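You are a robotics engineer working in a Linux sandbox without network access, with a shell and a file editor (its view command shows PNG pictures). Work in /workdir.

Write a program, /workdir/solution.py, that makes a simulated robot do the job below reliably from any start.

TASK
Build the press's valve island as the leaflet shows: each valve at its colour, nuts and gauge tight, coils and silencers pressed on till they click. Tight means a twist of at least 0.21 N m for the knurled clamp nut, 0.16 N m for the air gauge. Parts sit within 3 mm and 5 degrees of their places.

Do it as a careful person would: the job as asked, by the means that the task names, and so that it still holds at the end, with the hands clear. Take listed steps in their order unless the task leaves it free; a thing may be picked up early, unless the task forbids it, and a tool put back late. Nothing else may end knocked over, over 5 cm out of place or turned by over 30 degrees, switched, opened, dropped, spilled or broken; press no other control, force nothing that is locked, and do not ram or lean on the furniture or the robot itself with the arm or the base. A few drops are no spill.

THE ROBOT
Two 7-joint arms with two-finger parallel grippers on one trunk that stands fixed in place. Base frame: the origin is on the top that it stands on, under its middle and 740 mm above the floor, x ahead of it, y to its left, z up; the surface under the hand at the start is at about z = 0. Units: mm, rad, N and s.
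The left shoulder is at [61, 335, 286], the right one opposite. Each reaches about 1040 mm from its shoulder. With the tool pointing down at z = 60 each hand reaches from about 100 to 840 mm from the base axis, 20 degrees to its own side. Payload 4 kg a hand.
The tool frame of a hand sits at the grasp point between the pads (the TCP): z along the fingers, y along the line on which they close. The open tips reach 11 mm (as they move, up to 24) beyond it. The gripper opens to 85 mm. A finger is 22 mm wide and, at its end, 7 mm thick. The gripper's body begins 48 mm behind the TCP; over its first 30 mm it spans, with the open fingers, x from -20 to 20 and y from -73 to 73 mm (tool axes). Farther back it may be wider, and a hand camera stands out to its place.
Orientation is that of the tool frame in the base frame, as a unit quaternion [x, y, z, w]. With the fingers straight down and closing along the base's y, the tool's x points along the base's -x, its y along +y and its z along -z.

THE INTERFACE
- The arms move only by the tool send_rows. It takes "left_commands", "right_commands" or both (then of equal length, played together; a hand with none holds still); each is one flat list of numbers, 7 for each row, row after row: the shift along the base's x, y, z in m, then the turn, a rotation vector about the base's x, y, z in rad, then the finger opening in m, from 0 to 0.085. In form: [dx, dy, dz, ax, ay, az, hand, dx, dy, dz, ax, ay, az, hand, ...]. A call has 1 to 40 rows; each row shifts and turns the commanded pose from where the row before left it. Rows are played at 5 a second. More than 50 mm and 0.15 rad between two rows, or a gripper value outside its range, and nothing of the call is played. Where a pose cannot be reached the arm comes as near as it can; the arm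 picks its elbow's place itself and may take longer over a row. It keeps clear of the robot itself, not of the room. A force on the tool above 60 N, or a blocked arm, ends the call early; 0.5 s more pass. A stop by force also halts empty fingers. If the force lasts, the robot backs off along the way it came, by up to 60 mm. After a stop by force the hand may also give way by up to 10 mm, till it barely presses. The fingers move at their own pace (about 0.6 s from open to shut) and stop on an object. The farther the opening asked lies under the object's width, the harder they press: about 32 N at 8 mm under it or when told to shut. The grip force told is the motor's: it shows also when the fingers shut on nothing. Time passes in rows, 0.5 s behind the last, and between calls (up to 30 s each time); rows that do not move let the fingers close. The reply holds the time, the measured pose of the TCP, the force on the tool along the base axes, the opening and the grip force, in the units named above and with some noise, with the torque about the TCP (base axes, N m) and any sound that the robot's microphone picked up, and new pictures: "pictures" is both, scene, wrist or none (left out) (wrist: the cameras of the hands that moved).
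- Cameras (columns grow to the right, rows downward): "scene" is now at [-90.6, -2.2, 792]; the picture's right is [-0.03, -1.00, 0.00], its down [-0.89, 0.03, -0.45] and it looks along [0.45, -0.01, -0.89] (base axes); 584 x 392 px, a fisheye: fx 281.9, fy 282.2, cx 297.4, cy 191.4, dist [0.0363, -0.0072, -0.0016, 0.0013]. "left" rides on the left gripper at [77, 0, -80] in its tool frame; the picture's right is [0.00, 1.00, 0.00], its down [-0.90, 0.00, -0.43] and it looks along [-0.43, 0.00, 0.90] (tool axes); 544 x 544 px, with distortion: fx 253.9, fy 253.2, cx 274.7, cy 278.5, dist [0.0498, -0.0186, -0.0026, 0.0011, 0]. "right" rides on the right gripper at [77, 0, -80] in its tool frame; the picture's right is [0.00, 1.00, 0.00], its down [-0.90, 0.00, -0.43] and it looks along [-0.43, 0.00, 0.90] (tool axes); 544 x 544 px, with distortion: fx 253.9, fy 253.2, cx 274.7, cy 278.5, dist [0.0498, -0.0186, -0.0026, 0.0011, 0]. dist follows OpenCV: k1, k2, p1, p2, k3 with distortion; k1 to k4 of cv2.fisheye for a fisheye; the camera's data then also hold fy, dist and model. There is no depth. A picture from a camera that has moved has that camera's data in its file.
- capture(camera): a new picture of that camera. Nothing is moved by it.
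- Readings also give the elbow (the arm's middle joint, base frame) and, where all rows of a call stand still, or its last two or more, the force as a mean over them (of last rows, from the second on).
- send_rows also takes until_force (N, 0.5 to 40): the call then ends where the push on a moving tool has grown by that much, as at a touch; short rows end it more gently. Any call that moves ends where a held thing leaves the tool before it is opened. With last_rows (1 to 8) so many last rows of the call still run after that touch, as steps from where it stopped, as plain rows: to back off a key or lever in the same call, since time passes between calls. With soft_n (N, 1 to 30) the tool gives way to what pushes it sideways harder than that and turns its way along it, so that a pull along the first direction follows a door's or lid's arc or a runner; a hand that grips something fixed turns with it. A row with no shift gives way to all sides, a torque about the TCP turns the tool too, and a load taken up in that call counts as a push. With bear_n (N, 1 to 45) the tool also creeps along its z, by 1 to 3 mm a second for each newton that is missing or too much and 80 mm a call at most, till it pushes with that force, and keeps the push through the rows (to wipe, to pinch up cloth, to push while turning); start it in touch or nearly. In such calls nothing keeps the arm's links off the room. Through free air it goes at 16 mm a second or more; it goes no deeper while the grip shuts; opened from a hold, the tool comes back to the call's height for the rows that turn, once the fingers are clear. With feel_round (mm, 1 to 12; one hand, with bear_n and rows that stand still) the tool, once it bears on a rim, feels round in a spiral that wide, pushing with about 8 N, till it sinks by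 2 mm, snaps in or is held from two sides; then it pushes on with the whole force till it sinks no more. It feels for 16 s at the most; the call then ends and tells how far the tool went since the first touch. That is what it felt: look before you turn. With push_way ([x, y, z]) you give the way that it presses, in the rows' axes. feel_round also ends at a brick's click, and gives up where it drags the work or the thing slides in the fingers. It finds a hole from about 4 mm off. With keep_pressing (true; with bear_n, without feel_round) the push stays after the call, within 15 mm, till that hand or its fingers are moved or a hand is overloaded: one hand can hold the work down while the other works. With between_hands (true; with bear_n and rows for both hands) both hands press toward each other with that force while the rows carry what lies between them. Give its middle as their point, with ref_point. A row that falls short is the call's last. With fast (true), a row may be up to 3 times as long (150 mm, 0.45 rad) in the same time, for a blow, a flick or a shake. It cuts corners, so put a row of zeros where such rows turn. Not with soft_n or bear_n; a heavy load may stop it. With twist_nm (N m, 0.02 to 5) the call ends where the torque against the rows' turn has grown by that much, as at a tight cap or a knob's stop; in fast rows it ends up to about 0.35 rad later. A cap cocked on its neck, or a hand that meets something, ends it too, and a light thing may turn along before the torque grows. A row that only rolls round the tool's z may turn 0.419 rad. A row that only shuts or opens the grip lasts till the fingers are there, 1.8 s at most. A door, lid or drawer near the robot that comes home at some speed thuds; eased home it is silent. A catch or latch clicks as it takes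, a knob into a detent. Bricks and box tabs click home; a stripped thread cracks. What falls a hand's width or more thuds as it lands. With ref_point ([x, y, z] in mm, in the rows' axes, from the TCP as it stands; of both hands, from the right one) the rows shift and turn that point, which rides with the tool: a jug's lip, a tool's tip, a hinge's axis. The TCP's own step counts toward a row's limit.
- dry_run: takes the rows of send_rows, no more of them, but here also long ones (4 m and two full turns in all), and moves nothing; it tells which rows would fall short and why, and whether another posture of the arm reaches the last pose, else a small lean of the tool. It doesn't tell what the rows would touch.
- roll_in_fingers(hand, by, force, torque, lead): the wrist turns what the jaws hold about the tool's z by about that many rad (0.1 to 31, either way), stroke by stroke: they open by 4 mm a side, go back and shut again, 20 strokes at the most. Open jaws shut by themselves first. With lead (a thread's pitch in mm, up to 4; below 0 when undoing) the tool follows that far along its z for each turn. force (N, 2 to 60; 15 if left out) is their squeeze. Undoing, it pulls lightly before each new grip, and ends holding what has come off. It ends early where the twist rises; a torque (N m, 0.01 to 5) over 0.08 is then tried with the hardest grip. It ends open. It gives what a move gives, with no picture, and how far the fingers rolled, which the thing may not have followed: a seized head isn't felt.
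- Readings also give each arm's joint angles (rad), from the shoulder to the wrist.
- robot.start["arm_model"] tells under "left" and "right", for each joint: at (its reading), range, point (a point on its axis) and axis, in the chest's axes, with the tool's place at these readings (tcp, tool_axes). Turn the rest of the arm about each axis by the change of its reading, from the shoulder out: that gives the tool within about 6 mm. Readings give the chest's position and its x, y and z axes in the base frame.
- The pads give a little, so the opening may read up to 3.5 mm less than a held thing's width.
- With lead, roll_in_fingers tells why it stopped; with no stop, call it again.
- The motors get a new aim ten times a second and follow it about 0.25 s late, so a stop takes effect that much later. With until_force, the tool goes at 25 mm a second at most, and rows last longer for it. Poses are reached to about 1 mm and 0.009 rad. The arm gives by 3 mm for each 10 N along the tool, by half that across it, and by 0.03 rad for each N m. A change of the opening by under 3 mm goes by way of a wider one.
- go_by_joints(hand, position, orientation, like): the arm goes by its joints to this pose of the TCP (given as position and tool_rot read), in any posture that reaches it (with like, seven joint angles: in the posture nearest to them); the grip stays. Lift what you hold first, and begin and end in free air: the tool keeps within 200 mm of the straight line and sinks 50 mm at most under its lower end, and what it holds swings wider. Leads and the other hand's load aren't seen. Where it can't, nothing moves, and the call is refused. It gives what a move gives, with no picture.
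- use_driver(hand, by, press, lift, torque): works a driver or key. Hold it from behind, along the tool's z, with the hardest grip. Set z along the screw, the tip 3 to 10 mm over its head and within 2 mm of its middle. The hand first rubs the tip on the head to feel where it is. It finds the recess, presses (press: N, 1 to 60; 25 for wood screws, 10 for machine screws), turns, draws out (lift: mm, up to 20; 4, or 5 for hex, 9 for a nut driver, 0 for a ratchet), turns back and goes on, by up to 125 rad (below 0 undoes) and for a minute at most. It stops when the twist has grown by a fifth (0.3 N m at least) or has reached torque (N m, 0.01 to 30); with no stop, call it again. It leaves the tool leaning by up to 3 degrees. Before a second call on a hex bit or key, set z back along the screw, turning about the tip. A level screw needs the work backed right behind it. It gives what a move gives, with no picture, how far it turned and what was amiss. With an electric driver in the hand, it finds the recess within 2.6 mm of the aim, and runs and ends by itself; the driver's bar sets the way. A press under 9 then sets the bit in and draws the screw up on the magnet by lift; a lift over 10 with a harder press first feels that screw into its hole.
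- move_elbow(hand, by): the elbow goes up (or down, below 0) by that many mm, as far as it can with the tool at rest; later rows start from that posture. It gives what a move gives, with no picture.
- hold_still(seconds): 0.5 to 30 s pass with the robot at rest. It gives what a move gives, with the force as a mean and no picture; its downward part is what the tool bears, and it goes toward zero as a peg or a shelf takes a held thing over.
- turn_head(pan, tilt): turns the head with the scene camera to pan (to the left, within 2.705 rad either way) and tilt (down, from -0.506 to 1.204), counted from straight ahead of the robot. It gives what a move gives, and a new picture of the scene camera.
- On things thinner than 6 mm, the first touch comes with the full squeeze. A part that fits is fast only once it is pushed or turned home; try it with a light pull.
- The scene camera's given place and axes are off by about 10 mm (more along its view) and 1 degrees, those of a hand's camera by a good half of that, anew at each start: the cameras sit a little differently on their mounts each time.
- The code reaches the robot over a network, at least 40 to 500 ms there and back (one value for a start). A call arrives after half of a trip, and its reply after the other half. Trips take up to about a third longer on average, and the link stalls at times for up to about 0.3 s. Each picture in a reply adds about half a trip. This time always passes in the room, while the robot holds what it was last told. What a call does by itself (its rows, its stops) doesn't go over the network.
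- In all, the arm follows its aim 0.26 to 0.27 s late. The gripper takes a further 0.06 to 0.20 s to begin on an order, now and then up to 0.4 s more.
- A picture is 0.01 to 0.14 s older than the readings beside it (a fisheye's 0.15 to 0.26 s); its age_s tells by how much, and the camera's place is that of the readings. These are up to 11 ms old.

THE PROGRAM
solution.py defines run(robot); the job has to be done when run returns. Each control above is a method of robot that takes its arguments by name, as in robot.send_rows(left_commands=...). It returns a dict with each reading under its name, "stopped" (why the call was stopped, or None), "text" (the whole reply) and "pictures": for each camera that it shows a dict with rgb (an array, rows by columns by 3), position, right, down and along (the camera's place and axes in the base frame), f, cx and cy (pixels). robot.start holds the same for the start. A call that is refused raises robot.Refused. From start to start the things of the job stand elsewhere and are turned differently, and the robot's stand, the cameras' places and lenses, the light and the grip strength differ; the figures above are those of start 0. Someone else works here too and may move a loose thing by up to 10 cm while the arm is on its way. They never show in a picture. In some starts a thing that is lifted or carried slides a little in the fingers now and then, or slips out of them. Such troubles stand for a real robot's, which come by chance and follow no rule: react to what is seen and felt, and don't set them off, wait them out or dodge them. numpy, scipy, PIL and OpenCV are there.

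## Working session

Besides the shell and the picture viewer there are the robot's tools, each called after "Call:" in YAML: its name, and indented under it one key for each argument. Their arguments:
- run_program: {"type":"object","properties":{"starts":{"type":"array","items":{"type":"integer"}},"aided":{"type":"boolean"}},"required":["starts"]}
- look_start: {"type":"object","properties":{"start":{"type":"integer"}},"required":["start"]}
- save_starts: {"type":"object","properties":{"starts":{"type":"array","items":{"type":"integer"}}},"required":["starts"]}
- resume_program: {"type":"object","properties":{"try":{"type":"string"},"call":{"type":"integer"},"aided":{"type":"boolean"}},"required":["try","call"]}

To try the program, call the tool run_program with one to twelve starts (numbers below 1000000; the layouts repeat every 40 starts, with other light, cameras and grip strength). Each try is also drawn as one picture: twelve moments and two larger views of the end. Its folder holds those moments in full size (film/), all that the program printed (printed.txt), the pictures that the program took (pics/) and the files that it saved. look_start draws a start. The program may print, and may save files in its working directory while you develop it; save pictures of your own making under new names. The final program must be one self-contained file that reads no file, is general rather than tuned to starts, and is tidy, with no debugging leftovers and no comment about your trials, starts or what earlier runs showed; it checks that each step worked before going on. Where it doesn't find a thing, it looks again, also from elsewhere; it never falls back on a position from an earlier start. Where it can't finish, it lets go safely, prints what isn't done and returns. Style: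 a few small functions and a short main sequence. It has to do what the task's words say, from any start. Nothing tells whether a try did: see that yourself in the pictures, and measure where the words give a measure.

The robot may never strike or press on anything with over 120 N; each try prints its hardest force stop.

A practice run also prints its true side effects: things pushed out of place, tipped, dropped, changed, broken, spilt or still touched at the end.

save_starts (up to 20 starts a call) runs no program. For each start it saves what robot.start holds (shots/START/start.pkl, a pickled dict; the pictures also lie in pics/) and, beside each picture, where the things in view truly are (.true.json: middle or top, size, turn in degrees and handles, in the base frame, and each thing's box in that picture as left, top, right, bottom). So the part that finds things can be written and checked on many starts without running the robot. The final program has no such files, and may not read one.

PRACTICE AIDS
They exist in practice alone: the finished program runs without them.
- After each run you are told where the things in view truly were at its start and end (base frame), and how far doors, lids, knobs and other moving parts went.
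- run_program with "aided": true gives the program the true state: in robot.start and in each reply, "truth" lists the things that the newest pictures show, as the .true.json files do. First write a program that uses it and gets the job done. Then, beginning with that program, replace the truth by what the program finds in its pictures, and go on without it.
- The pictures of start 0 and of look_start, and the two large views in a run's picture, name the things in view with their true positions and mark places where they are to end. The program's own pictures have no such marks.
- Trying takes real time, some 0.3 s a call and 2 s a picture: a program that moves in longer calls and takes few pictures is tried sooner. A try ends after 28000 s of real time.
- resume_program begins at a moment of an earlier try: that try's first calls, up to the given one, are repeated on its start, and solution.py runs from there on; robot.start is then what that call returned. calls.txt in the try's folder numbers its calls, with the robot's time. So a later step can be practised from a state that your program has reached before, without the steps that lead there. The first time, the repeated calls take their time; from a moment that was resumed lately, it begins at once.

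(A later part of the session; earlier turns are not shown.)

```bash
cd /workdir && cat src/e_see.py
```

```text
# ---------------------------------------------------------------- recognising things

BENCH = ((-370, -670), (470, 670))
GRAIN = 1.75


def paint(canvas, solids, T, view, project=None):
    """Fills each solid's outline with its number, the far ones first."""
    eye = (inv(T) @ view.T)[2, 3]
    for number, solid in sorted(enumerate(solids, 1), key=lambda s: -abs(s[1].middle[2] - eye)):
        pixels = (project or view.project)(apply(T, solid.corners))
        cv2.fillConvexPoly(canvas, cv2.convexHull(np.int32(16 * np.clip(pixels, -3e4, 3e4))), number, shift=4)
    return canvas


def silhouette(view, solids, T, margin):
    canvas = paint(np.zeros(view.grey.shape, np.uint8), solids, T, view)
    return cv2.dilate(canvas, np.ones((2 * margin + 1,) * 2)) > 0


def on_bench(manifold, points, margin=0):
    local = apply(inv(manifold), points)[..., :2]
    return ((local > np.add(BENCH[0], margin)) & (local < np.subtract(BENCH[1], margin))).all(-1)


def bare_table(view, free):
    """The colour that the empty table would have at each pixel."""
    small, free = view.rgb[2::4, 2::4].clip(1), free[2::4, 2::4]
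    table = np.median(small[free] if free.sum() > 200 else small, axis=0 if free.sum() > 200 else (0, 1)) + 0 * small
    for sigma in (14, 9, 6):
        ratio = np.log(small / table)
        alike = np.float32(free & (abs(ratio.mean(2)) < 0.22) & (np.ptp(ratio, axis=2) < 0.12))[..., None]
        sums = cv2.GaussianBlur(np.dstack([small * alike, alike]), (0, 0), sigma)
        table = (sums[..., :3] + 0.02 * table) / (sums[..., 3:] + 0.02)
    return cv2.resize(table, view.grey.shape[::-1])


def filled(image, radius):
    """The image without its dark spots up to this radius; dark strips stay."""
    lines = [cv2.line(np.zeros((2 * radius + 1,) * 2, np.uint8), np.int32(radius - end), np.int32(radius + end), 1)
             for end in np.round(radius * turned("z", np.arange(8) * pi / 8)[:, :2, 0])]
    return np.min([cv2.morphologyEx(image, cv2.MORPH_CLOSE, line) for line in lines], axis=0).clip(0.05)


def read_colours(view, manifold, fixtures):
    """Adds to a view how much each pixel looks like each colour (-1 to 1), judged against the table's grey."""
    pixels = grid(*map(np.arange, view.grey.shape))[..., ::-1]
    view.hidden = np.zeros(view.grey.shape, bool)
    if view.hand is not None:
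        view.hidden = silhouette(view, finger_solids(view.gap), view.hand, 2)
    view.free = on_bench(manifold, view.ground(pixels)) & ~view.hidden
    for thing in fixtures:
        view.free &= ~silhouette(view, thing.kind.solids, thing.T, 2)
    view.tone = view.rgb / bare_table(view, view.free)
    r, g, b = np.moveaxis(cv2.GaussianBlur(view.tone, (0, 0), 0.6), 2, 0)

    def excess(more, less):
        return (more - less) / (more + less + 0.25)

    hues = np.dstack([np.minimum(excess(g, b) - 0.15, excess(r, b) - 0.2), excess(r, 1.4 * np.maximum(g, b)) - 0.1,
                      excess(g, np.maximum(r, b)) - 0.13, excess(b, np.maximum(r, g)) - 0.13]) / 0.08
    hues[..., RED] = np.minimum(hues[..., RED], -hues[..., YELLOW])
    plain, level = -hues.max(2), (r + g + b) / 3
    greys = np.dstack([(0.68 - level) / 0.14, (level - 1.17) / 0.17, (level - 1.03).clip(-0.05) / 0.25, 0 * level])
    greys = np.minimum(greys, plain[..., None])
    glaring = np.minimum((0.92 * g - b) / (0.08 * g + 1e-3), (250 - view.rgb[..., 2]) / 15).clip(0)
    hues[..., YELLOW] = np.where(view.rgb[..., :2].min(2) > 245, np.maximum(hues[..., YELLOW], glaring), hues[..., YELLOW])
    holes = (0.82 - level / filled(level, int(7 * view.K[0, 0] / max(view.T[2, 3], 110)))) / 0.12
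    hues[..., YELLOW] = np.minimum(hues[..., YELLOW], -holes)
    view.colours = np.dstack([hues, greys[..., :3], holes, greys[..., [3, 2]], 0 * level]).clip(-1, 1)
    view.colours[view.hidden] = 0
    return view


def in_shade(view):
    """For looking at what is right under the hand, where white is no brighter than the table."""
    plain = -view.colours[..., :BLACK].max(2, keepdims=True) / 2
    view.colours[..., [WHITE, PALE]] = np.maximum(view.colours[..., [WHITE, PALE]], plain)
    return view


def outline(view, kind, T):
    """Points on the edges that the thing would show, their outward directions, and the colours in and outside."""
    labels = paint(np.zeros(view.grey.shape, np.uint8), kind.solids, T, view)
    found = []
    for number, solid in enumerate(kind.solids, 1):
        corners = view.project(apply(T, solid.corners))
        ring = cv2.convexHull(np.float32(corners), returnPoints=False)[:, 0]
        ring = np.r_[ring, ring[0]]
        sides = np.diff(corners[ring], axis=0)
        run = np.r_[0, np.cumsum(norm(sides, axis=1))]
        at = np.arange(0.5, run[-1], max(2, run[-1] / 200))
        points = np.stack([np.interp(at, run, c) for c in solid.corners[ring].T], 1)
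        normals = sides[np.searchsorted(run, at) - 1] @ [[0, -1], [1, 0]]
        found.append(np.c_[points, normals / norm(normals, axis=1, keepdims=True), np.full(len(at), number)])
    found = np.concatenate(found)
    pixels = view.project(apply(T, found[:, :3]))
    framed = ((pixels > 4) & (pixels < np.subtract(labels.shape[::-1], 5))).all(1)
    found, pixels = found[framed], pixels[framed]
    inner, outer = (tuple(np.int32(np.round(pixels + d * found[:, 3:5])).T[::-1]) for d in (-0.7, 1.8))
    colours = kind.colours[np.c_[labels[inner], labels[outer]]]
    telling = (labels[inner] == found[:, 5]) & (colours[:, 0] != colours[:, 1])
    keep = telling & ~view.hidden[outer] & ~view.hidden[inner]
    return found[keep, :3], found[keep, 3:5], colours[keep], keep.sum() / max(telling.sum() + (~framed).sum(), 1)


def edge_strength(view, pixels, normals, colours, offsets):
    """Along each normal, how clearly an edge between the two colours lies at each offset (0 to 1)."""
    def across(image, half):
        return (lookup(image, pixels[:, None] + normals[:, None] * (offsets[:, None] + half))
                - lookup(image, pixels[:, None] + normals[:, None] * (offsets[:, None] - half)))

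    slope = norm(across(view.tone, 0.7), axis=2)
    peak = cv2.dilate(slope, np.ones((1, 7))) + 1e-6
    change = np.take_along_axis(across(view.colours, 1.6), colours[:, None], 2)
    fitting = (change[..., 1] - change[..., 0]).clip(0, 1)
    return (slope / peak) ** 4 * peak ** 2 / (peak ** 2 + 0.15 ** 2) * (0.3 + 0.7 * fitting)


def refine(view, kind, start, freedom, frame, reach):
    """Moves a pose till the thing's edges lie on the picture's.

    freedom: how far it may be off (mm, rad), along and about the frame's axes."""
    if kind.folds == 24:
        freedom = freedom * np.r_[1, 1, 1, 1 - (start[:3, 2] @ frame[:3, :3]) ** 2]
    offsets = np.arange(-reach - 2, reach + 2.1, 0.5)
    x = np.zeros(6)

    def moved(x):
        return frame @ pose(x[..., :3] * freedom[:3], x[..., 3:] * freedom[3:]) @ inv(frame) @ start

    for spread in np.geomspace(0.7 * reach, 0.9, 4):
        points, normals, colours, _ = outline(view, kind, moved(x))
        if len(points) < 8:
            break
        pixels = view.project(apply(moved(x), points))
        slopes = ((view.project(apply(moved(x + 0.01 * np.eye(6)), points)) - pixels) * normals).sum(2).T / 0.01
        strength, change = edge_strength(view, pixels, normals, colours, offsets) ** 2, np.zeros(6)
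        for _ in range(6):
            pull = strength * np.exp(-0.5 * ((offsets - (slopes @ change)[:, None]) / spread) ** 2)
            total = pull.sum(1) + 1e-9
            weighted = slopes.T * total / (total + 0.3) / spread ** 2
            change = np.linalg.solve(weighted @ slopes + np.eye(6), weighted @ (pull @ offsets / total) - x)
        x += change
    return moved(x)


def judge(view, kind, T):
    """The thing at this pose, with how well the picture agrees (0 to 1) and how much of it that explains (mm2)."""
    points, normals, colours, shown = outline(view, kind, T)
    coloured = (colours.min(1) < GREY) & (colours[:, 0] != SHINY)
    if coloured.sum() < 8:
        return Thing(kind, T, 0.0, shown=0.0)
    edges = edge_strength(view, view.project(apply(T, points)), normals, colours, np.arange(-2.5, 2.6, 0.5))
    edges = np.minimum(edges[:, 3:8].max(1) / 0.35, 1)
    labels = paint(np.zeros(view.grey.shape, np.uint8), kind.solids, T, view)
    rows, columns = np.nonzero((labels > 0) & ~view.hidden)
    expected = kind.colours[labels[rows, columns]]
    agree = view.colours[rows, columns, expected]
    mm = norm(apply(T, kind.middle)[0] - view.T[:3, 3]) / view.K[0, 0]
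    gain = agree.sum() * mm ** 2 + 8 * mm * (2 * edges - 1).sum()
    quality = edges[coloured].mean() * np.clip(0.5 + agree.sum() / max((expected < GREY).sum(), 1), 0, 1)
    return Thing(kind, T, quality, gain, shown)


def examine(view, kind, T, freedom, frame=None, reach=4.0):
    frame = pose(apply(T, kind.middle)[0]) if frame is None else frame
    return judge(view, kind, refine(view, kind, T, freedom, frame, reach))


ON_TABLE = np.array([6, 6, 0, 0, 0, 0.3])


class Plan:
    """A view's colours laid out on a level plane, as if seen from above."""

    def __init__(self, view, mask, z=0.0):
        self.view, self.mask, self.z, self.reach = view, mask, z, 1.05 * view.T[2, 3]
        self.corner = view.T[:2, 3] - self.reach
        points = level_grid(*(c + np.arange(0, 2 * self.reach, GRAIN) for c in self.corner), z)
        self.colours = view.sample(view.colours, points) * self.covers(points)[..., None]

    def covers(self, points):
        pixels = self.view.project(points)
        framed = ((pixels > 1) & (pixels < np.subtract(self.mask.shape[::-1], 2))).all(-1)
        near = norm(points[..., :2] - self.view.T[:2, 3], axis=-1) < self.reach
        return framed & near & (lookup(np.uint8(self.mask), pixels) > 0)

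    def shows(self, thing):
        return thing.shown > 0.7 and self.covers(thing.middle[None, None]).all()

    def project(self, points):
        eye = self.view.T[:3, 3]
        flat = eye + (points - eye) * (eye[2] - self.z) / np.maximum(eye[2] - points[:, 2:], 20)
        return (flat[:, :2] - self.corner)[:, ::-1] / GRAIN

    def patches(self, colours):
        """Colour, middle and length of each patch of these colours, the largest first."""
        found = []
        for colour in colours:
            mask = np.uint8(cv2.GaussianBlur(self.colours[..., colour], (0, 0), 1.0) > 0.25)
            _, _, stats, middles = cv2.connectedComponentsWithStats(mask)
            for (*_, width, height, area), middle in zip(stats[1:], middles[1:]):
                if 50 < area * GRAIN ** 2 < 14000:
                    found.append((area, colour, self.corner + middle[::-1] * GRAIN, GRAIN * np.hypot(width, height)))
        return [patch[1:] for patch in sorted(found, key=lambda patch: -patch[0])]

    def slide(self, kind, T, reach):
        """Score and pose of the thing where, shifted by up to reach, it covers its colours best."""
        pixels = self.project(apply(T, kind.corners))
        low, margin = np.int32(pixels.min(0)), int(reach / GRAIN)
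        size = np.minimum(np.int32(pixels.max(0)) + 2 - low, 250)
        shape = paint(np.zeros(size[::-1], np.uint8), kind.solids, T, self.view, lambda p: self.project(p) - low)
        shift = np.float32([[1, 0, margin - low[0]], [0, 1, margin - low[1]]])
        used = np.unique(kind.colours)[:-1]
        window = cv2.warpAffine(self.colours, shift, size + 2 * margin, flags=cv2.INTER_NEAREST)[..., used]
        scores = cv2.matchTemplate(window, np.float32(kind.colours[shape][..., None] == used), cv2.TM_CCORR)
        best = np.unravel_index(scores.argmax(), scores.shape)
        return scores.max(), pose((*(np.array(best) - margin) * GRAIN, 0)) @ T

    def explain(self, kinds, at, length):
        """The thing that best explains the patch at this place."""
        guesses = []
        for kind in kinds:
            for rest in kind.rests():
                T = pose((*at, self.z)) @ rest
                T[:2, 3] += at - self.corner - self.project(apply(T, kind.middle))[0, ::-1] * GRAIN
                score, T = self.slide(kind, T, min(12 + abs(length / 2 - kind.radius), 70))
                guesses.append((score * (1.3 if kind.tilt(T) < 0.3 else 1), T, kind))
        tried = []
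        for score, T, kind in sorted(guesses, key=lambda guess: -guess[0]):
            if score <= 0 or len(tried) == 8:
                break
            if not any(k is kind and kind.apart(other, T)[1] < radians(50) for k, other in tried):
                tried.append((kind, T))
        things = [examine(self.view, kind, T, ON_TABLE) for kind, T in tried]
        return max(things, key=lambda thing: thing.merit, default=None)

    def erase(self, thing):
        shape = paint(np.zeros(self.colours.shape[:2], np.uint8), thing.kind.solids, thing.T, self.view, self.project)
        taken = cv2.dilate(shape, np.ones((5, 5))) > 0
        self.colours[taken] = np.minimum(self.colours[taken], 0)

    def things(self, kinds):
        """All things of these kinds that the plan shows."""
        found, tried, colours = [], [], {c for kind in kinds for c in kind.colours if c < PALE}
        while True:
            patches = [(colour, at, length) for colour, at, length in self.patches(colours)
                       if not any(colour == c and norm(at - p) < 5 for c, p in tried)]
            if not patches or len(tried) > 60:
                return found
            colour, at, length = patches[0]
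            tried.append((colour, at))
            thing = self.explain([k for k in kinds if colour in k.colours and length > 0.4 * k.radius], at, length)
            if thing and thing.quality > 0.55 and thing.gain > 0:
                found += [thing] if self.shows(thing) else []
                self.erase(thing)


def in_rack(view, rack):
    """The parts that stand in the rack's holes."""
    around, options = level_grid(np.arange(-14, 15), np.arange(-14, 15), 0), []
    for T in rack.T @ RACK.twins:
        score, parts = 0, []
        for kind, foot in RACK_HOLES:
            patch = view.sample(view.grey, apply(T, around + (*foot[:2], 18)))
            empty = best_match(patch, norm(around[2:-2, 2:-2], axis=-1).clip(3.5, 5.5))[0]
            part = examine(view, kind, T @ pose(foot), ON_TABLE / 8)
            score += 1 if empty > 0.8 else part.quality
            if empty <= 0.8 and part.quality > (0.65 if kind is GAUGE else 0.35):
                parts.append(part)
        options.append((score, parts))
    return max(options, key=lambda option: option[0])[1]
```

```bash
cd /workdir && cat src/f_arm.py src/g_bench.py
```

```text
# ---------------------------------------------------------------- the arms

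UPPER_ARM, FOREARM, HAND = 421.0, 314.0, 309.0
MAST = np.array([-25.0, 0])
CRUISE = 125.0


class Arm:
    def __init__(self, robot, name):
        self.robot, self.name, self.side = robot, name, 1 if name == "left" else -1
        self.shoulder = np.array([60, 330 * self.side, 286.0])
        self.parking = pose((176, 650 * self.side, 340), (0, 0, self.side * 2.8)) @ DOWN
        self.mount, self.opening, self.width, self.held = np.zeros(6), 85.0, 75.0, None
        self.note(robot.start)
        self.goal = self.T

    def note(self, reply):
        self.gap, self.stopped = reply[self.name + "_finger_gap"], reply["stopped"] or ""
        self.T = pose(reply[self.name + "_position"], Rotation.from_quat(reply[self.name + "_tool_rot"]).as_rotvec())
        self.clicked = bool(re.search("heard.*(snap|click)", reply["text"]))

    def call(self, control, **arguments):
        try:
            reply = getattr(self.robot, control)(**arguments)
        except self.robot.Refused as refusal:
            raise Blocked(f"the robot refused: {refusal}") from None
        self.note(reply)
        if self.held and self.gap < self.width - 5:
            self.held = None
            raise Lost("it slipped out of the fingers", self.T[:3, 3])
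        return reply

    def send(self, steps, **options):
        rows = np.c_[np.array(steps) * [1e-3, 1e-3, 1e-3, 1, 1, 1], np.full(len(steps), self.opening / 1000)]
        return self.call("send_rows", **{self.name + "_commands": rows.ravel().tolist()}, **options)

    def stay(self, rows=2, **options):
        return self.send(np.zeros((rows, 6)), **options)

    def set_fingers(self, opening):
        if opening != self.opening:
            self.opening = opening
            self.stay(3)

    def open(self, width):
        """Opens the fingers enough for a thing of this width."""
        self.held, self.width = None, width
        self.set_fingers(width + PLAY)

    def grip(self, thing):
        """Closes the fingers on a thing, whose pose is given in the tool's frame."""
        self.set_fingers(max(self.width - 10, 0))
        if abs(self.gap - self.width) > 3.5:
            raise Blocked("the fingers did not close on it")
        self.held = thing

    def rise(self):
        if not self.held:
            self.open(self.width)
        goal = hovering(self.T, self.skin())
        if goal[2, 3] > self.T[2, 3] + 5 and self.shift(goal):
            raise Blocked("the hand is held back")

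    def let_go(self):
        self.open(self.width)
        if lean(self.T) > 0.1:
            self.shift(self.T @ pose((0, 0, -15)), 8)
        self.rise()

    def screw(self, axis, lead, torque, depth, spare=0.0):
        """Screws what is between the fingers down by depth (up, if negative), and on by up to spare mm.

        Ends early where it takes the torque, and tells whether it did."""
        self.held, top, sense, gone = None, self.T[2, 3], np.sign(depth + spare), 0.0
        while (angle := (abs(depth + spare) - gone) / lead * 2 * pi) > 1:
            reply = self.call("roll_in_fingers", hand=self.name, by=float(sense * min(angle, 10)), force=15,
                              torque=torque if sense > 0 else 3 * torque, lead=float(sense * lead))
            self.opening, rolled = self.gap, abs(reply["fingers rolled"])
            gone += rolled * lead / (2 * pi)
            if self.stopped or rolled < 0.5:
                return "torque asked for" in self.stopped
            yaw = np.arctan2(-self.T[0, 1], self.T[1, 1])
            self.settle(pose((*axis, top - sense * min(gone, abs(depth))), (0, 0, yaw)) @ DOWN, 1.2, until_force=5)
        return False

    def tug(self):
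        """Pulls lightly on the held thing. Tells whether it is fast."""
        start = self.T
        fast = self.shift(raised(start, 4), 0.5, until_force=4)
        self.shift(start, 1.0)
        return fast

    def look(self):
        picture = self.stay(pictures="wrist")["pictures"][self.name]
        return View(picture, self.T, self.gap, self.mount)

    def shift(self, goal, stride=30.0, **options):
        """Moves in a straight line, so many mm a row. Tells whether a touch ended the move."""
        way = step(self.T, goal)
        rows = int(max(norm(way[:3]) / stride, norm(way[3:]) / 0.12)) + 1
        for done in range(0, rows, 40):
            self.send([way / rows] * min(40, rows - done), **options)
            if "force" in self.stopped or "blocked" in self.stopped:
                return True
        return False

    def settle(self, goal, within=0.7, **options):
        """Moves till the readings agree with the goal."""
        for attempt in range(5):
            miss = norm(step(self.T, goal) * (1, 1, 0.7, 100, 100, 100))
            if miss < within * (1 + attempt / 4):
                return
            if self.shift(goal, **options):
                raise Blocked("the hand met something")
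        if miss > within + 3:
            raise Blocked("the hand does not get there")

    def joints(self, T):
        """Joint angles for these poses with the elbow up (signs of the left arm)."""
        wrist = T[..., :3, 3] - HAND * T[..., :3, 2] - self.shoulder
        span = np.clip(norm(wrist, axis=-1), 120, UPPER_ARM + FOREARM - 0.1)
        bearing = np.arctan2(wrist[..., 1], wrist[..., 0])
        lift = (np.arctan2(norm(wrist[..., :2], axis=-1), wrist[..., 2])
                - np.arccos((UPPER_ARM ** 2 + span ** 2 - FOREARM ** 2) / (2 * UPPER_ARM * span)))
        elbow = np.arccos((span ** 2 - UPPER_ARM ** 2 - FOREARM ** 2) / (2 * UPPER_ARM * FOREARM))
        R = turned("y", -lift - elbow) @ turned("z", -bearing) @ T
        way = np.where(R[..., 0, 2] < 0, -1, 1)
        return np.stack([-bearing, lift, 0 * lift, elbow, np.arctan2(way * R[..., 1, 2], way * R[..., 0, 2]),
                         way * np.arccos(R[..., 2, 2].clip(-1, 1)),
                         np.arctan2(-way * R[..., 2, 1], way * R[..., 2, 0])], -1)

    def tool(self, q):
        """The poses that these joint angles give."""
        return (pose(self.shoulder) @ turned("z", -q[..., 0]) @ turned("y", q[..., 1]) @ pose((0, 0, UPPER_ARM))
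                @ turned("y", q[..., 3]) @ pose((0, 0, FOREARM)) @ turned("z", q[..., 4]) @ turned("y", q[..., 5])
                @ turned("z", q[..., 6] + pi) @ pose((0, 0, HAND)))

    def strain(self, low, high):
        """How hard it is to work between these lower and upper poses; infinite where out of reach."""
        both = np.stack([low, high])
        q, wrist = self.joints(both), (both[..., :3, 3] - HAND * both[..., :3, 2] - self.shoulder)[..., :2]
        mast = MAST - self.shoulder[:2]
        passing = norm(wrist * np.clip(wrist @ mast / (wrist ** 2).sum(-1), 0, 1)[..., None] - mast, axis=-1)
        room = np.stack([(2.5 - q[..., 3]) / 0.15, (q[..., 3] - 0.3) / 0.4, (1.99 - abs(q[..., 5])) / 0.2,
                         (2.95 - abs(q[..., 6])) / 0.4, (passing - 80) / 40, (2.6 - abs(q[..., 0])) / 0.3,
                         (0.9 - abs(q - q[::-1]).max(-1)) / 0.3]).min(1)
        return np.where(room.min(0) > 0, ((1 - room.clip(0, 1)) ** 2).sum(0) + 0.3 * abs(q[0, ..., 4]), np.inf)

    def effort(self, T):
        """How far the joints have to turn to reach these poses."""
        return abs(self.joints(T) - self.joints(self.T)).max(-1)

    def swing(self, start, q, halvings=2):
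        """Goes from the first joint angles to the second, in shorter steps where the robot finds no way."""
        T, like = self.tool(q), q * np.resize([self.side, 1], 7)
        try:
            self.call("go_by_joints", hand=self.name, position=T[:3, 3].tolist(), like=like.tolist(),
                      orientation=Rotation.from_matrix(T[:3, :3]).as_quat().tolist())
        except Blocked:
            if not halvings:
                raise
            self.swing(start, (start + q) / 2, halvings - 1)
            self.swing((start + q) / 2, q, halvings - 1)
        if norm(self.T[:3, 3] - T[:3, 3]) > 15:
            raise Blocked("the arm stopped on its way")

    def skin(self):
        """Points on the fingers and what they hold, and points on the rest of the hand."""
        fingers, body = hand_skin(self.width)
        if self.held:
            fingers = np.r_[fingers, *(apply(self.held.T, solid.skin(6)) for solid in self.held.kind.solids)]
        return fingers, body


def lifted(T, skin, height):
    """These poses, raised where needed till the hand's lowest point is at this height."""
    lowest = (np.float32(T[..., 2, :3]) @ np.float32(np.concatenate(skin).T)).min(-1) + T[..., 2, 3]
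    return pose(np.multiply.outer(np.maximum(height - lowest, 0), (0, 0, 1))) @ T


def hovering(T, skin):
    """These poses, raised till they pass over all that stands on the manifold."""
    return lifted(T, skin, CRUISE)


def lean(T):
    return np.arccos(np.clip(-T[..., 2, 2], -1, 1))


def awkwardness(T):
    return np.where(lean(T) < radians(61), lean(T) + 1.5 * lean(T) ** 2, np.inf)


# ---------------------------------------------------------------- what is on the bench, and moving about over it

class Relief:
    """Height maps of the things (1 mm a cell), widened by growing margins."""
    CORNER, SIZE = np.array([-400, -950]), (1400, 1900)

    def __init__(self, things):
        heights, self.maps = np.zeros(self.SIZE, np.int16), []
        for corners in sorted((apply(t.T, s.corners) for t in things for s in t.kind.solids), key=lambda c: max(c[:, 2])):
            cells = cv2.convexHull(np.int32(corners[:, :2] - self.CORNER)[:, ::-1].copy())
            cv2.fillConvexPoly(heights, cells, round(max(corners[:, 2])))
        for margin in range(1, 23):
            heights = cv2.dilate(heights, cv2.getStructuringElement(margin % 2, (3, 3)))
            if margin in (2, 6, 12, 22):
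                self.maps.append(heights)

    def cells(self, points):
        return np.ravel_multi_index(tuple(np.int32(points[..., k] - self.CORNER[k]) for k in (0, 1)), self.SIZE, "clip")

    def crowding(self, T, skin):
        """How near the hand comes to things on its way down to these poses; infinite where it would touch."""
        cost = np.zeros(len(T))
        for points, maps in zip(skin, (self.maps, self.maps[1:])):
            points = apply(np.float32(T), np.float32(points))
            cells, under = self.cells(points), points[..., 2] - 1.4
            for heights, price in zip(maps, (np.inf, 0.8, 0.3)):
                cost = np.maximum(cost, np.where((heights.take(cells) > under).any(-1), price, 0))
        return cost

    def room(self, points):
        """The distance from these points to the nearest thing."""
        return cv2.distanceTransform(np.uint8(self.maps[0] == 0), cv2.DIST_L2, 3).take(self.cells(points))


STANCES = (pose(turn=grid(*[radians([-30, -15, 0, 15, 30])] * 2, (0,))) @ YAWS @ DOWN).reshape(-1, 4, 4)
FOLDING = np.array([0, 1, 0, 1, 1, 1, 0])


class Bench:
    def __init__(self, robot):
        self.robot, self.arms = robot, [Arm(robot, "left"), Arm(robot, "right")]
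        self.arm, self.manifold, self.leaflet, self.rack = self.arms[0], None, None, None
        self.loose, self.fitted, self.shunned = [], [], []
        self.lost, self.missing, self.trouble, self.searches = None, [], None, 0

    @contextmanager
    def trying(self):
        """Notes what goes wrong in a step, so that the next try can do better."""
        try:
            yield
        except Failed as why:
            self.trouble = why
            if isinstance(why, Blocked):
                self.shunned.append((self.arm, self.arm.goal))
            if isinstance(why, Lost):
                self.lost = why.near

    @property
    def fixtures(self):
        leaflet = pose(self.manifold[:3, 3]) @ self.leaflet
        return [Thing(MANIFOLD, self.manifold), Thing(LEAFLET, leaflet), Thing(ROBOT, np.eye(4)), *self.fitted]

    def over_manifold(self, point, margin=0):
        return (abs(apply(inv(self.manifold), point)[0, :2]) < DECK.corners[:, :2].max(0) + margin).all()

    def known(self, kind):
        return [thing for thing in self.loose if thing.kind is kind]

    def relief(self, without=None):
        return Relief([thing for thing in [*self.fixtures, *self.loose, self.rack] if thing and thing is not without])

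    def failures(self, arm, T):
        """How often this arm has failed at about these poses."""
        return sum((norm((T - bad)[..., :2, 3], axis=-1) < 30) & (norm((T - bad)[..., :3, :3], axis=(-1, -2)) < 0.5)
                   for by, bad in self.shunned if by is arm)

    def rate(self, T, skin, relief):
        """For each arm, the cost of working at each of these poses; infinite where it cannot."""
        costs, fit = np.full((2, *T.shape[:-2]), np.inf), awkwardness(T) < np.inf
        crowding = relief.crowding(T[fit], skin)
        fit[fit] = crowding < np.inf
        low, high = T[fit], hovering(T[fit], skin)
        for arm, cost in zip(self.arms, costs if len(low) else ()):
            cost[fit] = (crowding[crowding < np.inf] + arm.strain(low, high) + awkwardness(low)
                         + 0.08 * arm.effort(high) + 0.3 * (arm is not self.arm) + 5 * self.failures(arm, low))
        return costs

    def easiest(self, T, skin, relief, arms, extra=0):
        """The one of these arms and the one of these poses that cost least."""
        costs = (self.rate(T, skin, relief) + extra)[[self.arms.index(arm) for arm in arms]]
        if costs.min() == np.inf:
            raise Failed("no hand can get there")
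        arm, best = np.unravel_index(costs.argmin(), costs.shape)
        return arms[arm], T[best]

    def use(self, arm):
        if arm is not self.arm:
            self.travel(self.arm.parking)
            self.arm = arm

    def travel(self, goal):
        """Takes the hand to the goal, folding the arm in on the way where it would touch something."""
        arm, relief = self.arm, self.relief()
        arm.goal = goal
        start, end, tucked = arm.joints(np.array([arm.T, goal, arm.parking]))
        if abs(end - start).max() < 0.2:
            return arm.settle(goal, 1.5)
        for first, last in sorted(product((0, 0.3, 0.6, 1), repeat=2), key=sum):
            stops = [start, start + first * FOLDING * (tucked - start), end + last * FOLDING * (tucked - end), end]
            legs = [(a, b) for a, b in pairwise(stops) if abs(a - b).max() > 1e-6]
            path = raised(arm.tool(np.concatenate([np.linspace(*leg, 40) for leg in legs])), -8)
            crowding = relief.crowding(path, arm.skin())
            if crowding.max() <= max(crowding[0], crowding[-1], 0.3):
                break
        for a, b in legs:
            for leg in pairwise(np.linspace(a, b, int(abs(a - b)[0] / 1.2) + 2)):
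                arm.swing(*leg)

    def aim_camera(self, target, distance, ray=(-0.12, 0), side=None, arm=None):
        """Brings a camera to see the target along this ray (tool axes), if possible from this side of the hand."""
        T, skin = STANCES.copy(), hand_skin(75)
        T[:, :3, 3] = target - T[:, :3, :3] @ (CAMERA + distance * np.array([*ray, 1]))
        extra = 0 if side is None else -2 * T[:, :2, 0] @ side
        arm, T = self.easiest(hovering(T, skin), skin, self.relief(), [arm] if arm else self.arms, extra)
        self.use(arm)
        arm.open(75)
        self.travel(T)

    def look(self):
        return read_colours(self.arm.look(), self.manifold, self.fixtures)

    def deck(self, view):
        """The plan of the manifold's top, as far as no part is fitted there."""
        mask = silhouette(view, [DECK], self.manifold, 0) & ~view.hidden
        for thing in self.fitted:
            mask &= ~silhouette(view, thing.kind.solids, thing.T, 2)
        return Plan(view, mask, TOP)

    def observe(self):
        """Takes a picture and brings the list of loose things up to date. Returns those that it shows."""
        view = self.look()
        plan, deck = Plan(view, view.free), self.deck(view)
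        if self.rack is None:
            racks = [rack for rack in Plan(view, view.free).things([RACK]) if rack.quality > 0.7 and rack.shown > 0.9]
            self.rack = racks[0] if racks else None
        seen, racked, unseen = [], [], []
        if self.rack:
            plan.erase(self.rack)
            rack = examine(view, RACK, self.rack.T, ON_TABLE / 3)
            self.rack = rack if rack.shown > 0.6 and rack.quality > 0.7 else self.rack
            racked = [part for part in in_rack(view, self.rack) if plan.shows(part)]
        for old in self.loose:
            new = examine(view, old.kind, old.T, ON_TABLE)
            if not (plan if apply(old.T, old.kind.corners)[:, 2].min() < 20 else deck).shows(new):
                unseen.append(old)
            elif new.quality > 0.55 and not (self.rack and self.rack.overlaps(new)):
                seen.append(new)
            elif old.quality > 0.4:
                old.quality /= 2
                unseen.append(old)
        for thing in seen + racked:
            if thing in racked or norm((thing.middle - self.arm.T[:3, 3])[:2]) > 60:
                plan.erase(thing)
        seen += [thing for thing in plan.things(PARTS) if not (self.rack and self.rack.overlaps(thing))]
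        seen += [thing for thing in deck.things(self.missing)
                 if self.over_manifold(thing.middle) and not any(map(thing.overlaps, self.fitted))]
        self.loose = []
        for thing in racked + sorted(seen + unseen, key=lambda thing: -thing.merit):
            if not any(map(thing.overlaps, self.loose)):
                self.loose.append(thing)
        return [thing for thing in self.loose if thing not in unseen]
```

```bash
cd /workdir && cat src/h_job.py
```

```text
# ---------------------------------------------------------------- getting one's bearings

SIGHTS = [(300, (-0.15, 0), None), (200, (-0.3, 0.4), (0, 1)), (200, (0.1, -0.2), (1, 0)),
          (280, (-0.3, -0.5), (0, -1)), (200, (-0.3, 0.1), (-1, 0))]
LOOKOUTS = level_grid((-290, -120, 120, 350), (-600, -360, -120, 120, 360, 600), 0).reshape(-1, 3)


def find_manifold(bench):
    """Clears the head camera's view and finds the manifold and the leaflet roughly."""
    for arm in bench.arms:
        arm.settle(raised(arm.T, max(0, 330 - arm.T[2, 3])), 30)
        arm.swing(*arm.joints(np.array([arm.T, arm.parking])))
    for pan, tilt in ((0, 1.15), (0.25, 1.0), (-0.25, 1.0), (0, 0.85)):
        view = View(bench.robot.turn_head(pan=pan, tilt=tilt)["pictures"]["scene"])
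        manifold = locate_manifold(view)
        leaflet = None if manifold is None else locate_leaflet(view, manifold)
        if leaflet is not None:
            bench.manifold, bench.leaflet = manifold, pose(-manifold[:3, 3]) @ leaflet
            return
    raise Failed("the manifold and its leaflet are not to be seen")


def calibrate(bench, arm):
    """Measures the manifold's pose and how this hand's camera is mounted, from several sides."""
    sightings = []
    for distance, ray, side in 2 * SIGHTS:
        with bench.trying():
            bench.aim_camera(apply(bench.manifold, np.array([0, 0, TOP]))[0], distance, ray, side, arm)
            sightings += see_ports(arm.look(), bench.manifold, 18 if sightings else 50)
        if sightings:
            bench.manifold, arm.mount, misfit = adjust(sightings, bench.manifold)
            if len(sightings) >= len(SIGHTS) and misfit < 0.6:
                return
    raise Failed(f"the {arm.name} camera does not show the manifold clearly")


def read_labels(bench):
    """The valves in the order of the colour labels on the manifold's front."""
    labels = apply(bench.manifold, grid((-44.5,), STATIONS, (18, 20, 22))[0])
    for side in ((-1, 0), (-0.8, 0.6), (-0.8, -0.6)):
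        with bench.trying():
            bench.aim_camera(labels.mean((0, 1)), 200, (-0.5, 0), side)
            view = bench.look()
            scores = view.sample(view.colours, labels).mean(1)
            order = max(permutations(VALVES), key=lambda order: scores[range(4), order].sum())
            if scores[range(4), order].min() > 0:
                return [VALVES[colour] for colour in order]
    raise Failed("the colour labels cannot be read")


def search(bench, kind, wanted, near):
    """Looks near this point, and on over the bench till it knows enough parts; each time from another side."""
    bench.searches, bench.missing = bench.searches + 1, [kind]
    side = turned("z", 2.4 * bench.searches)[:3, 0]
    for place in [near, *sorted(apply(bench.manifold, LOOKOUTS) + 40 * side, key=lambda place: norm(place - near))]:
        with bench.trying():
            bench.aim_camera(place, 340, side=side[:2] / 4)
            doubtful = [thing for thing in bench.observe() if thing.quality < 0.7]
            if doubtful and len(bench.known(kind)) < wanted:
                bench.aim_camera(max(doubtful, key=lambda thing: thing.gain).middle, 200)
                bench.observe()
        if len(bench.known(kind)) >= wanted:
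            return


def survey(bench):
    """Looks over the bench around the manifold, from left to right."""
    places = apply(bench.manifold, level_grid((-120, 150), (360, 120, -120, -360), 0))
    for place in places.swapaxes(0, 1).reshape(-1, 3):
        with bench.trying():
            bench.aim_camera(place, 340)
            bench.observe()


# ---------------------------------------------------------------- taking a part and setting it down

SPOTS = level_grid(np.arange(130, 560, 30), np.arange(-420, 421, 35), 0).reshape(-1, 3)
UNMOVED, SLIDING, SWINGING = np.array([[0.05, 0.05, slide, 0, swing, 0.002]
                                       for slide, swing in ((0.05, 0.002), (3, 0.002), (3, 0.1))])


def go_over(bench, arm, width, goal):
    """Brings this arm's hand over a pose, open for a thing of this width."""
    bench.use(arm)
    arm.open(width)
    bench.travel(hovering(goal, arm.skin()))


def go_down(bench, arm, width, goal, within):
    go_over(bench, arm, width, goal)
    arm.settle(hovering(goal, arm.skin()), 1.2)
    arm.settle(goal, within, stride=5, until_force=5)


def settings(kind, grasps, width):
    """The ways to set the part down at the origin: its poses, and for each grasp the hand's pose and the cost."""
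    rests = (kind.ways[:, None] @ kind.twins).reshape(-1, 1, 4, 4)
    exact = rests @ grasps
    T = lifted(exact, hand_skin(width), 2)
    drop = (T - exact)[..., 2, 3]
    return rests, T, np.where(drop < 9, 12 * kind.tilt(rests) + awkwardness(T) + drop / 3, np.inf)


@cache
def setting_costs(kind, hold):
    return settings(kind, hold.grasps, hold.width)[2].min(0)


def next_grip(kind, rest):
    """The hand's pose and skin for the grip that is best for standing the part up from this rest."""
    options = []
    for hold in kind.holds:
        skin, T = hand_skin(hold.width), rest @ kind.twins[:, None] @ hold.grasps
        costs = awkwardness(T) + setting_costs(kind, hold) + hold.costs + 99 * (lifted(T, skin, 1.5) - T)[..., 2, 3]
        options.append((costs.min(), T.reshape(-1, 4, 4)[costs.argmin()], skin))
    return min(options, key=lambda option: option[0])[1:]


def choose_grasp(bench, seat):
    """The best part, arm, width and hand pose: for going straight to the seat, or else by way of the table.

    Arm and pose are None where no hand can grip any of the parts."""
    options, kind, everything = [], seat.kind, bench.relief()
    reliefs = {thing: bench.relief(without=thing) for thing in bench.known(kind)}
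    for hold in kind.holds:
        skin, grasps = hand_skin(hold.width), hold.grasps
        onward = np.minimum(bench.rate(seat.T @ kind.twins[:, None] @ grasps, skin, everything).min(1),
                            8 + setting_costs(kind, hold))
        for thing, relief in reliefs.items():
            T = thing.T @ kind.twins[:, None] @ grasps
            costs = bench.rate(T, skin, relief) + onward[:, None] + hold.costs + 3 * (1 - thing.quality)
            arm, *best = np.unravel_index(costs.argmin(), costs.shape)
            options.append((costs.min(), thing, bench.arms[arm], hold.width, T[*best]))
    if not options:
        raise Lost("there is none to be seen", bench.arm.T[:3, 3])
    cost, thing, arm, width, goal = min(options, key=lambda option: option[0])
    return (thing, arm, width, goal) if cost < np.inf else (thing, None, 0, None)


def nudge(bench, thing):
    """Pushes a part a little way into the open with the fingertips."""
    skin, others, ways = hand_skin(0), bench.relief(without=thing), YAWS[:, :3, 0]
    corners, tips = apply(thing.T, thing.kind.corners), pose((0, 0, fingertip(0)))
    behind = thing.middle * (1, 1, 0) + ways * (ways @ (corners - thing.middle).T - 20).min(1, keepdims=True)
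    T = lifted(pose(behind)[:, None] @ STANCES[::5] @ inv(tips), skin, corners[:, 2].min() + 3)
    costs = np.max([bench.rate(pose(ways * gone)[:, None] @ T, skin, others).min(0) for gone in (20, 40, 60)], 0)
    ends = thing.middle + 50 * ways
    costs += (norm(ends - (330, 0, 0), axis=1) / 40 - others.room(ends).clip(0, 40) / 8)[:, None]
    arm, goal = bench.easiest(T.reshape(-1, 4, 4), skin, bench.relief(), bench.arms, costs.ravel())
    way = ways[np.argmax(ways @ (thing.middle - (goal @ tips)[:3, 3]))]
    go_down(bench, arm, 0, goal, 1.5)
    bench.shunned.append((arm, goal))
    arm.shift(pose(60 * way) @ goal, 4, until_force=6)
    arm.shift(pose(-6 * way) @ arm.T)
    arm.rise()


def approach(bench, seat):
    """Brings a hand over a part that it has just seen from close by. Returns the part and the pose to grip it at."""
    seen, sought = [], None
    for attempt in range(8):
        thing, arm, width, goal = choose_grasp(bench, seat)
        sure = thing in seen and norm(thing.middle - sought.middle) < 70
        if sure and arm:
            return thing, arm, width, goal
        if sure:
            nudge(bench, thing)
        if arm and lean(goal) < 0.3 and thing is not sought:
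            go_over(bench, arm, width, goal)
        else:
            bench.aim_camera(thing.middle, 200, side=turned("z", 2.4 * attempt)[:2, 0] if attempt else None, arm=arm)
        seen, sought = bench.observe(), thing
    bench.loose = [other for other in bench.loose if other is not thing]
    raise Failed("it is not where it seemed to be")


def pick(bench, thing, arm, width, goal):
    """Goes down round the part, checks that it is still there, grips and lifts it."""
    grasp = inv(thing.T) @ goal
    go_down(bench, arm, width, goal, 1.5)
    seen = examine(in_shade(bench.look()), thing.kind, thing.T, ON_TABLE / 2, reach=7)
    if seen.quality < 0.4 or thing.kind.apart(seen.T, thing.T)[0] > 5:
        if bench.failures(arm, goal) < 2:
            raise Blocked("it has been moved")
        seen = thing
    arm.settle(seen.T @ grasp, 1.0, until_force=5)
    offset = apply(inv(arm.T) @ seen.T - inv(grasp), thing.kind.middle)[0]
    arm.grip(Thing(thing.kind, pose(offset * (1, 0, 1)) @ inv(grasp)))
    bench.loose.remove(thing)
    arm.rise()


def follow_held(bench):
    """Looks whether the part has slid up or down or has swung in the fingers, and returns its pose."""
    arm, view = bench.arm, in_shade(bench.look())
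    kind, was = arm.held.kind, arm.T @ arm.held.T
    pads = arm.T @ pose((0, 0, fingertip(arm.width) - 4)) @ turned("y", np.arctan2(arm.T[2, 0], arm.T[2, 2]))
    best = examine(view, kind, was, UNMOVED, pads)
    for freedom, swings, margin in ((SLIDING, (0,), 0.08), (SWINGING, (-0.15, 0, 0.15), 0.2)):
        guesses = pads @ pose(grid((0,), (0,), (-8, -4, 0, 4)), grid((0,), swings, (0,))) @ inv(pads) @ was
        moved = max((examine(view, kind, T, freedom, pads) for T in guesses.reshape(-1, 4, 4)), key=lambda t: t.quality)
        if moved.quality > max(best.quality + margin, 0.65):
            best = moved
    arm.held = Thing(kind, inv(arm.T) @ best.T, best.quality)
    return best.T


def choose_spot(bench):
    """The hand's pose that puts the held part down as nearly upright as it can, with room for the next grip."""
    arm, kind, relief = bench.arm, bench.arm.held.kind, bench.relief()
    rests, T, costs = (values[:, 0] for values in settings(kind, inv(arm.held.T)[None], arm.width))
    arms_in_reach = sum(abs(norm((SPOTS - a.shoulder)[:, :2], axis=1) - 480) < 170 for a in bench.arms)
    merits = relief.room(SPOTS).clip(0, 110) / 25 + 1.5 * arms_in_reach
    spots, ways = np.argsort(-merits)[:100], np.argsort(costs)[:4]
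    places = pose(SPOTS[spots] + (0, 0, 2))[:, None] @ YAWS[::2]
    later = [bench.rate(places @ grip, skin, relief).min(0) for grip, skin in (next_grip(kind, r) for r in rests[ways])]
    costs = costs[ways] + np.dstack(later).clip(0, 8) * (kind.tilt(rests[ways]) > 1) - merits[spots, None, None]
    return bench.easiest((places[:, :, None] @ T[ways]).reshape(-1, 4, 4), arm.skin(), relief, [arm], costs.ravel())[1]


def set_down(bench):
    follow_held(bench)
    arm, kind, goal = bench.arm, bench.arm.held.kind, choose_spot(bench)
    bench.travel(hovering(goal, arm.skin()))
    arm.settle(raised(goal, 10), 1.0, stride=5, until_force=5)
    arm.shift(raised(goal, -3), 1.0, until_force=3)
    bench.loose.append(Thing(kind, kind.rested(arm.T @ arm.held.T), 0.7))
    arm.let_go()
    bench.observe()


# ---------------------------------------------------------------- fitting a part

ON_SEAT = np.array([0.1, 0.1, 3, 0.004, 0.004, 0.004])


@dataclass(eq=False)
class Seat:
    """Where a part goes, and how it is fastened there.

    entry: the height above the seat at which the part meets its pin or hole; thread: the last part of that way, which
    it has to be screwed; slack: how much of that is left for later; started: it is on its thread already; heights:
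    the range in which the camera sees it when it sits right."""
    kind: Kind
    T: np.ndarray
    entry: float
    press: float = 0
    torque: float = 0
    lead: float = 0
    thread: float = 0
    slack: float = 0
    started: bool = False
    heights: tuple = (-3, 3)
    tries: int = 0

    def height(self, T):
        return apply(T - self.T, self.kind.middle)[0, 2]

    def bears(self, T, above=0.0, aside=2.0):
        """Whether a part at this pose is on the seat, or by up to so much above it."""
        miss = apply(T - self.T, self.kind.middle)[0]
        return (norm(miss[:2]) < aside and -4 < miss[2] < above + 2.5
                and self.kind.apart(self.T, T)[1] < aside * (0.015 if self.kind is BAR else 0.045))


def seats_on(manifold, valves):
    """The seats in the leaflet's order. The first nut is tightened last: alone it would lever the bar off."""
    def at(x, y, z):
        return manifold @ pose((x, y, z), (0, 0, -pi / 2))

    def nut(stud, heights=(-3, 2), **how):
        return Seat(NUT, at(*stud, 84), 12, torque=0.3, lead=1.25, thread=7.3, heights=heights, **how)

    return [Seat(GAUGE, at(*GAUGE_PORT, 36), 8, torque=0.22, lead=1.0, thread=3.2, heights=(-3, 2)),
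            *(Seat(PLATE, at(0, y, 34), 21) for y in STATIONS),
            *(Seat(kind, at(0, y, 46), 9) for kind, y in zip(valves, STATIONS)),
            Seat(BAR, at(-14, 0, 74), 22),
            nut(STUDS[0], slack=1.1, heights=(-0.7, 2.2)), nut(STUDS[1]), nut(STUDS[0], started=True),
            *(Seat(COIL, at(14, y, 74), 20, press=18, heights=(-3, 4.5)) for y in STATIONS),
            *(Seat(SILENCER, at(*fitting, 36.5), 13.5, press=18, heights=(-3, 4.5)) for fitting in FITTINGS)]


def line_up(bench, seat):
    """Brings the held part to just above its seat."""
    arm = bench.arm
    for _ in range(3):
        goals = seat.T @ seat.kind.twins @ inv(arm.held.T)
        goal = bench.easiest(goals, hand_skin(arm.width), bench.relief(), [arm])[1]
        bench.travel(hovering(goal, arm.skin()))
        if Seat(seat.kind, arm.T @ arm.held.T, 0).bears(follow_held(bench)):
            break
    goal = seat.kind.twin(seat.T, arm.T @ arm.held.T) @ inv(arm.held.T)
    arm.settle(hovering(goal, arm.skin()), 1.2)
    arm.settle(raised(goal, seat.entry + 5), 0.6, stride=5, until_force=5)


def push_home(bench, seat):
    """Lowers the part till it touches, feels for the way in, and presses. Tells whether it went all the way."""
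    arm = bench.arm
    goal = seat.kind.twin(seat.T, arm.T @ arm.held.T) @ inv(arm.held.T)
    arm.shift(raised(goal, -2), 1.5, until_force=4)
    clicked = arm.clicked
    if not clicked and (seat.press or arm.T[2, 3] > goal[2, 3] + seat.thread + 1.5):
        arm.stay(3, bear_n=seat.press or 8, feel_round=3, push_way=[0, 0, -1])
        clicked = arm.clicked
    return clicked or (seat.bears(follow_held(bench), seat.thread, 5) and (not seat.press or arm.tug()))


def insert(bench, seat):
    """Puts the held part on its seat and keeps hold of it."""
    for _ in range(3):
        line_up(bench, seat)
        if push_home(bench, seat):
            return
        bench.arm.rise()
    raise Failed("it does not go onto its seat")


def screw_home(bench, seat):
    """Screws the held part to its height, if the tool is along its axis. Tells whether that is done."""
    arm, height = bench.arm, seat.height(bench.arm.T @ bench.arm.held.T)
    if lean(arm.T) > 0.05 or norm((arm.T - seat.T)[:2, 3]) > 3:
        arm.let_go()
        return False
    screw = partial(arm.screw, seat.T[:2, 3], seat.lead, seat.torque)
    height = seat.thread if height > seat.thread - 1.5 else height
    seat.tries += 1
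    if seat.tries % 3 == 0:
        screw(-seat.lead)
        height += seat.lead
    if seat.slack:
        return not screw(height - seat.slack)
    return screw(max(height, 0), spare=3)


def regrip(bench, seat, T):
    """Grips a part that stands on its seat at this pose, with the tool along its axis."""
    hold = seat.kind.holds[0]
    skin, goals = hand_skin(hold.width), T @ seat.kind.twins[:, None] @ hold.grasps[hold.straight]
    costs = np.tile(hold.costs[hold.straight], len(goals))
    arm, goal = bench.easiest(goals.reshape(-1, 4, 4), skin, bench.relief(), bench.arms, costs)
    go_down(bench, arm, hold.width, goal, 0.7)
    arm.grip(Thing(seat.kind, inv(goal) @ T))


def find_on_seat(bench, seat):
    """Lets go and looks. Returns the part's pose if it stands on its seat or on the way down to it."""
    bench.arm.let_go()
    for side in (None, (-1, 0), (1, 0)):
        if side or lean(bench.arm.T) > 0.3 or norm((bench.arm.T - seat.T)[:2, 3]) > 20:
            bench.aim_camera(apply(seat.T, seat.kind.middle)[0], 150, (-0.45, 0), side)
        view = bench.look()
        seen = max((examine(view, seat.kind, raised(seat.T, z), ON_SEAT) for z in np.arange(0, seat.entry + 3, 4)),
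                   key=lambda thing: thing.quality)
        if seen.quality > 0.5 and seat.bears(seen.T, seat.entry):
            return seen.T
    return None


def fetch(bench, seat, wanted, thorough):
    """Picks up a part for this seat. Searches first if one is lost: till as many as wanted are known, or more."""
    bench.arm.rise()
    if bench.arm.held:
        set_down(bench)
    if thorough or bench.lost is not None or not bench.known(seat.kind):
        near, bench.lost = bench.arm.T[:3, 3] if bench.lost is None else bench.lost, None
        search(bench, seat.kind, wanted + thorough, near * (1, 1, 0))
    pick(bench, *approach(bench, seat))


def fit(bench, seat, wanted):
    """Fetches a part and fixes it on its seat, trying again when something goes wrong."""
    bench.fitted = [thing for thing in bench.fitted if not np.array_equal(thing.T, seat.T)]
    standing, bench.missing = seat.T if seat.started else None, []
    for attempt in range(20):
        done = at_seat = False
        with bench.trying():
            if standing is None:
                fetch(bench, seat, wanted, thorough=attempt % 7 == 6)
                at_seat = True
                insert(bench, seat)
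            else:
                regrip(bench, seat, standing)
                standing, at_seat = None, True
                if not (seat.lead or push_home(bench, seat)):
                    raise Failed("it is stuck on its way down")
            done = not seat.lead or screw_home(bench, seat)
        if at_seat and (done or not bench.arm.held) and bench.over_manifold(bench.arm.T[:3, 3], 40):
            with bench.trying():
                standing = find_on_seat(bench, seat)
                if done and standing is not None and seat.heights[0] < seat.height(standing) < seat.heights[1]:
                    return bench.fitted.append(Thing(seat.kind, seat.T))
                raise Failed("it does not sit right")
    raise Failed(f"the {seat.kind.name}: {bench.trouble}")


def get_ready(bench):
    """Finds the manifold, the cameras' mounts and the parts. Returns the seats to be filled."""
    find_manifold(bench)
    for arm in bench.arms[::-1]:
        calibrate(bench, arm)
    seats = seats_on(bench.manifold, read_labels(bench))
    survey(bench)
    return seats


def stand_back(bench):
    """Puts down what is still held and takes the hand away."""
    for _ in range(3):
        with bench.trying():
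            bench.arm.rise()
            if bench.arm.held:
                set_down(bench)
    with bench.trying():
        if bench.manifold is not None:
            bench.travel(bench.arm.parking)


def run(robot):
    bench, seats = Bench(robot), None
    try:
        seats = get_ready(bench)
        while seats:
            fit(bench, seats[0], sum(seat.kind is seats[0].kind and not seat.started for seat in seats))
            seats.pop(0)
        print("The valve island is built.")
    except Failed as why:
        print(f"Stopped: {why}. Not fitted:", ", ".join(seat.kind.name for seat in seats) if seats else "every part")
    stand_back(bench)
```

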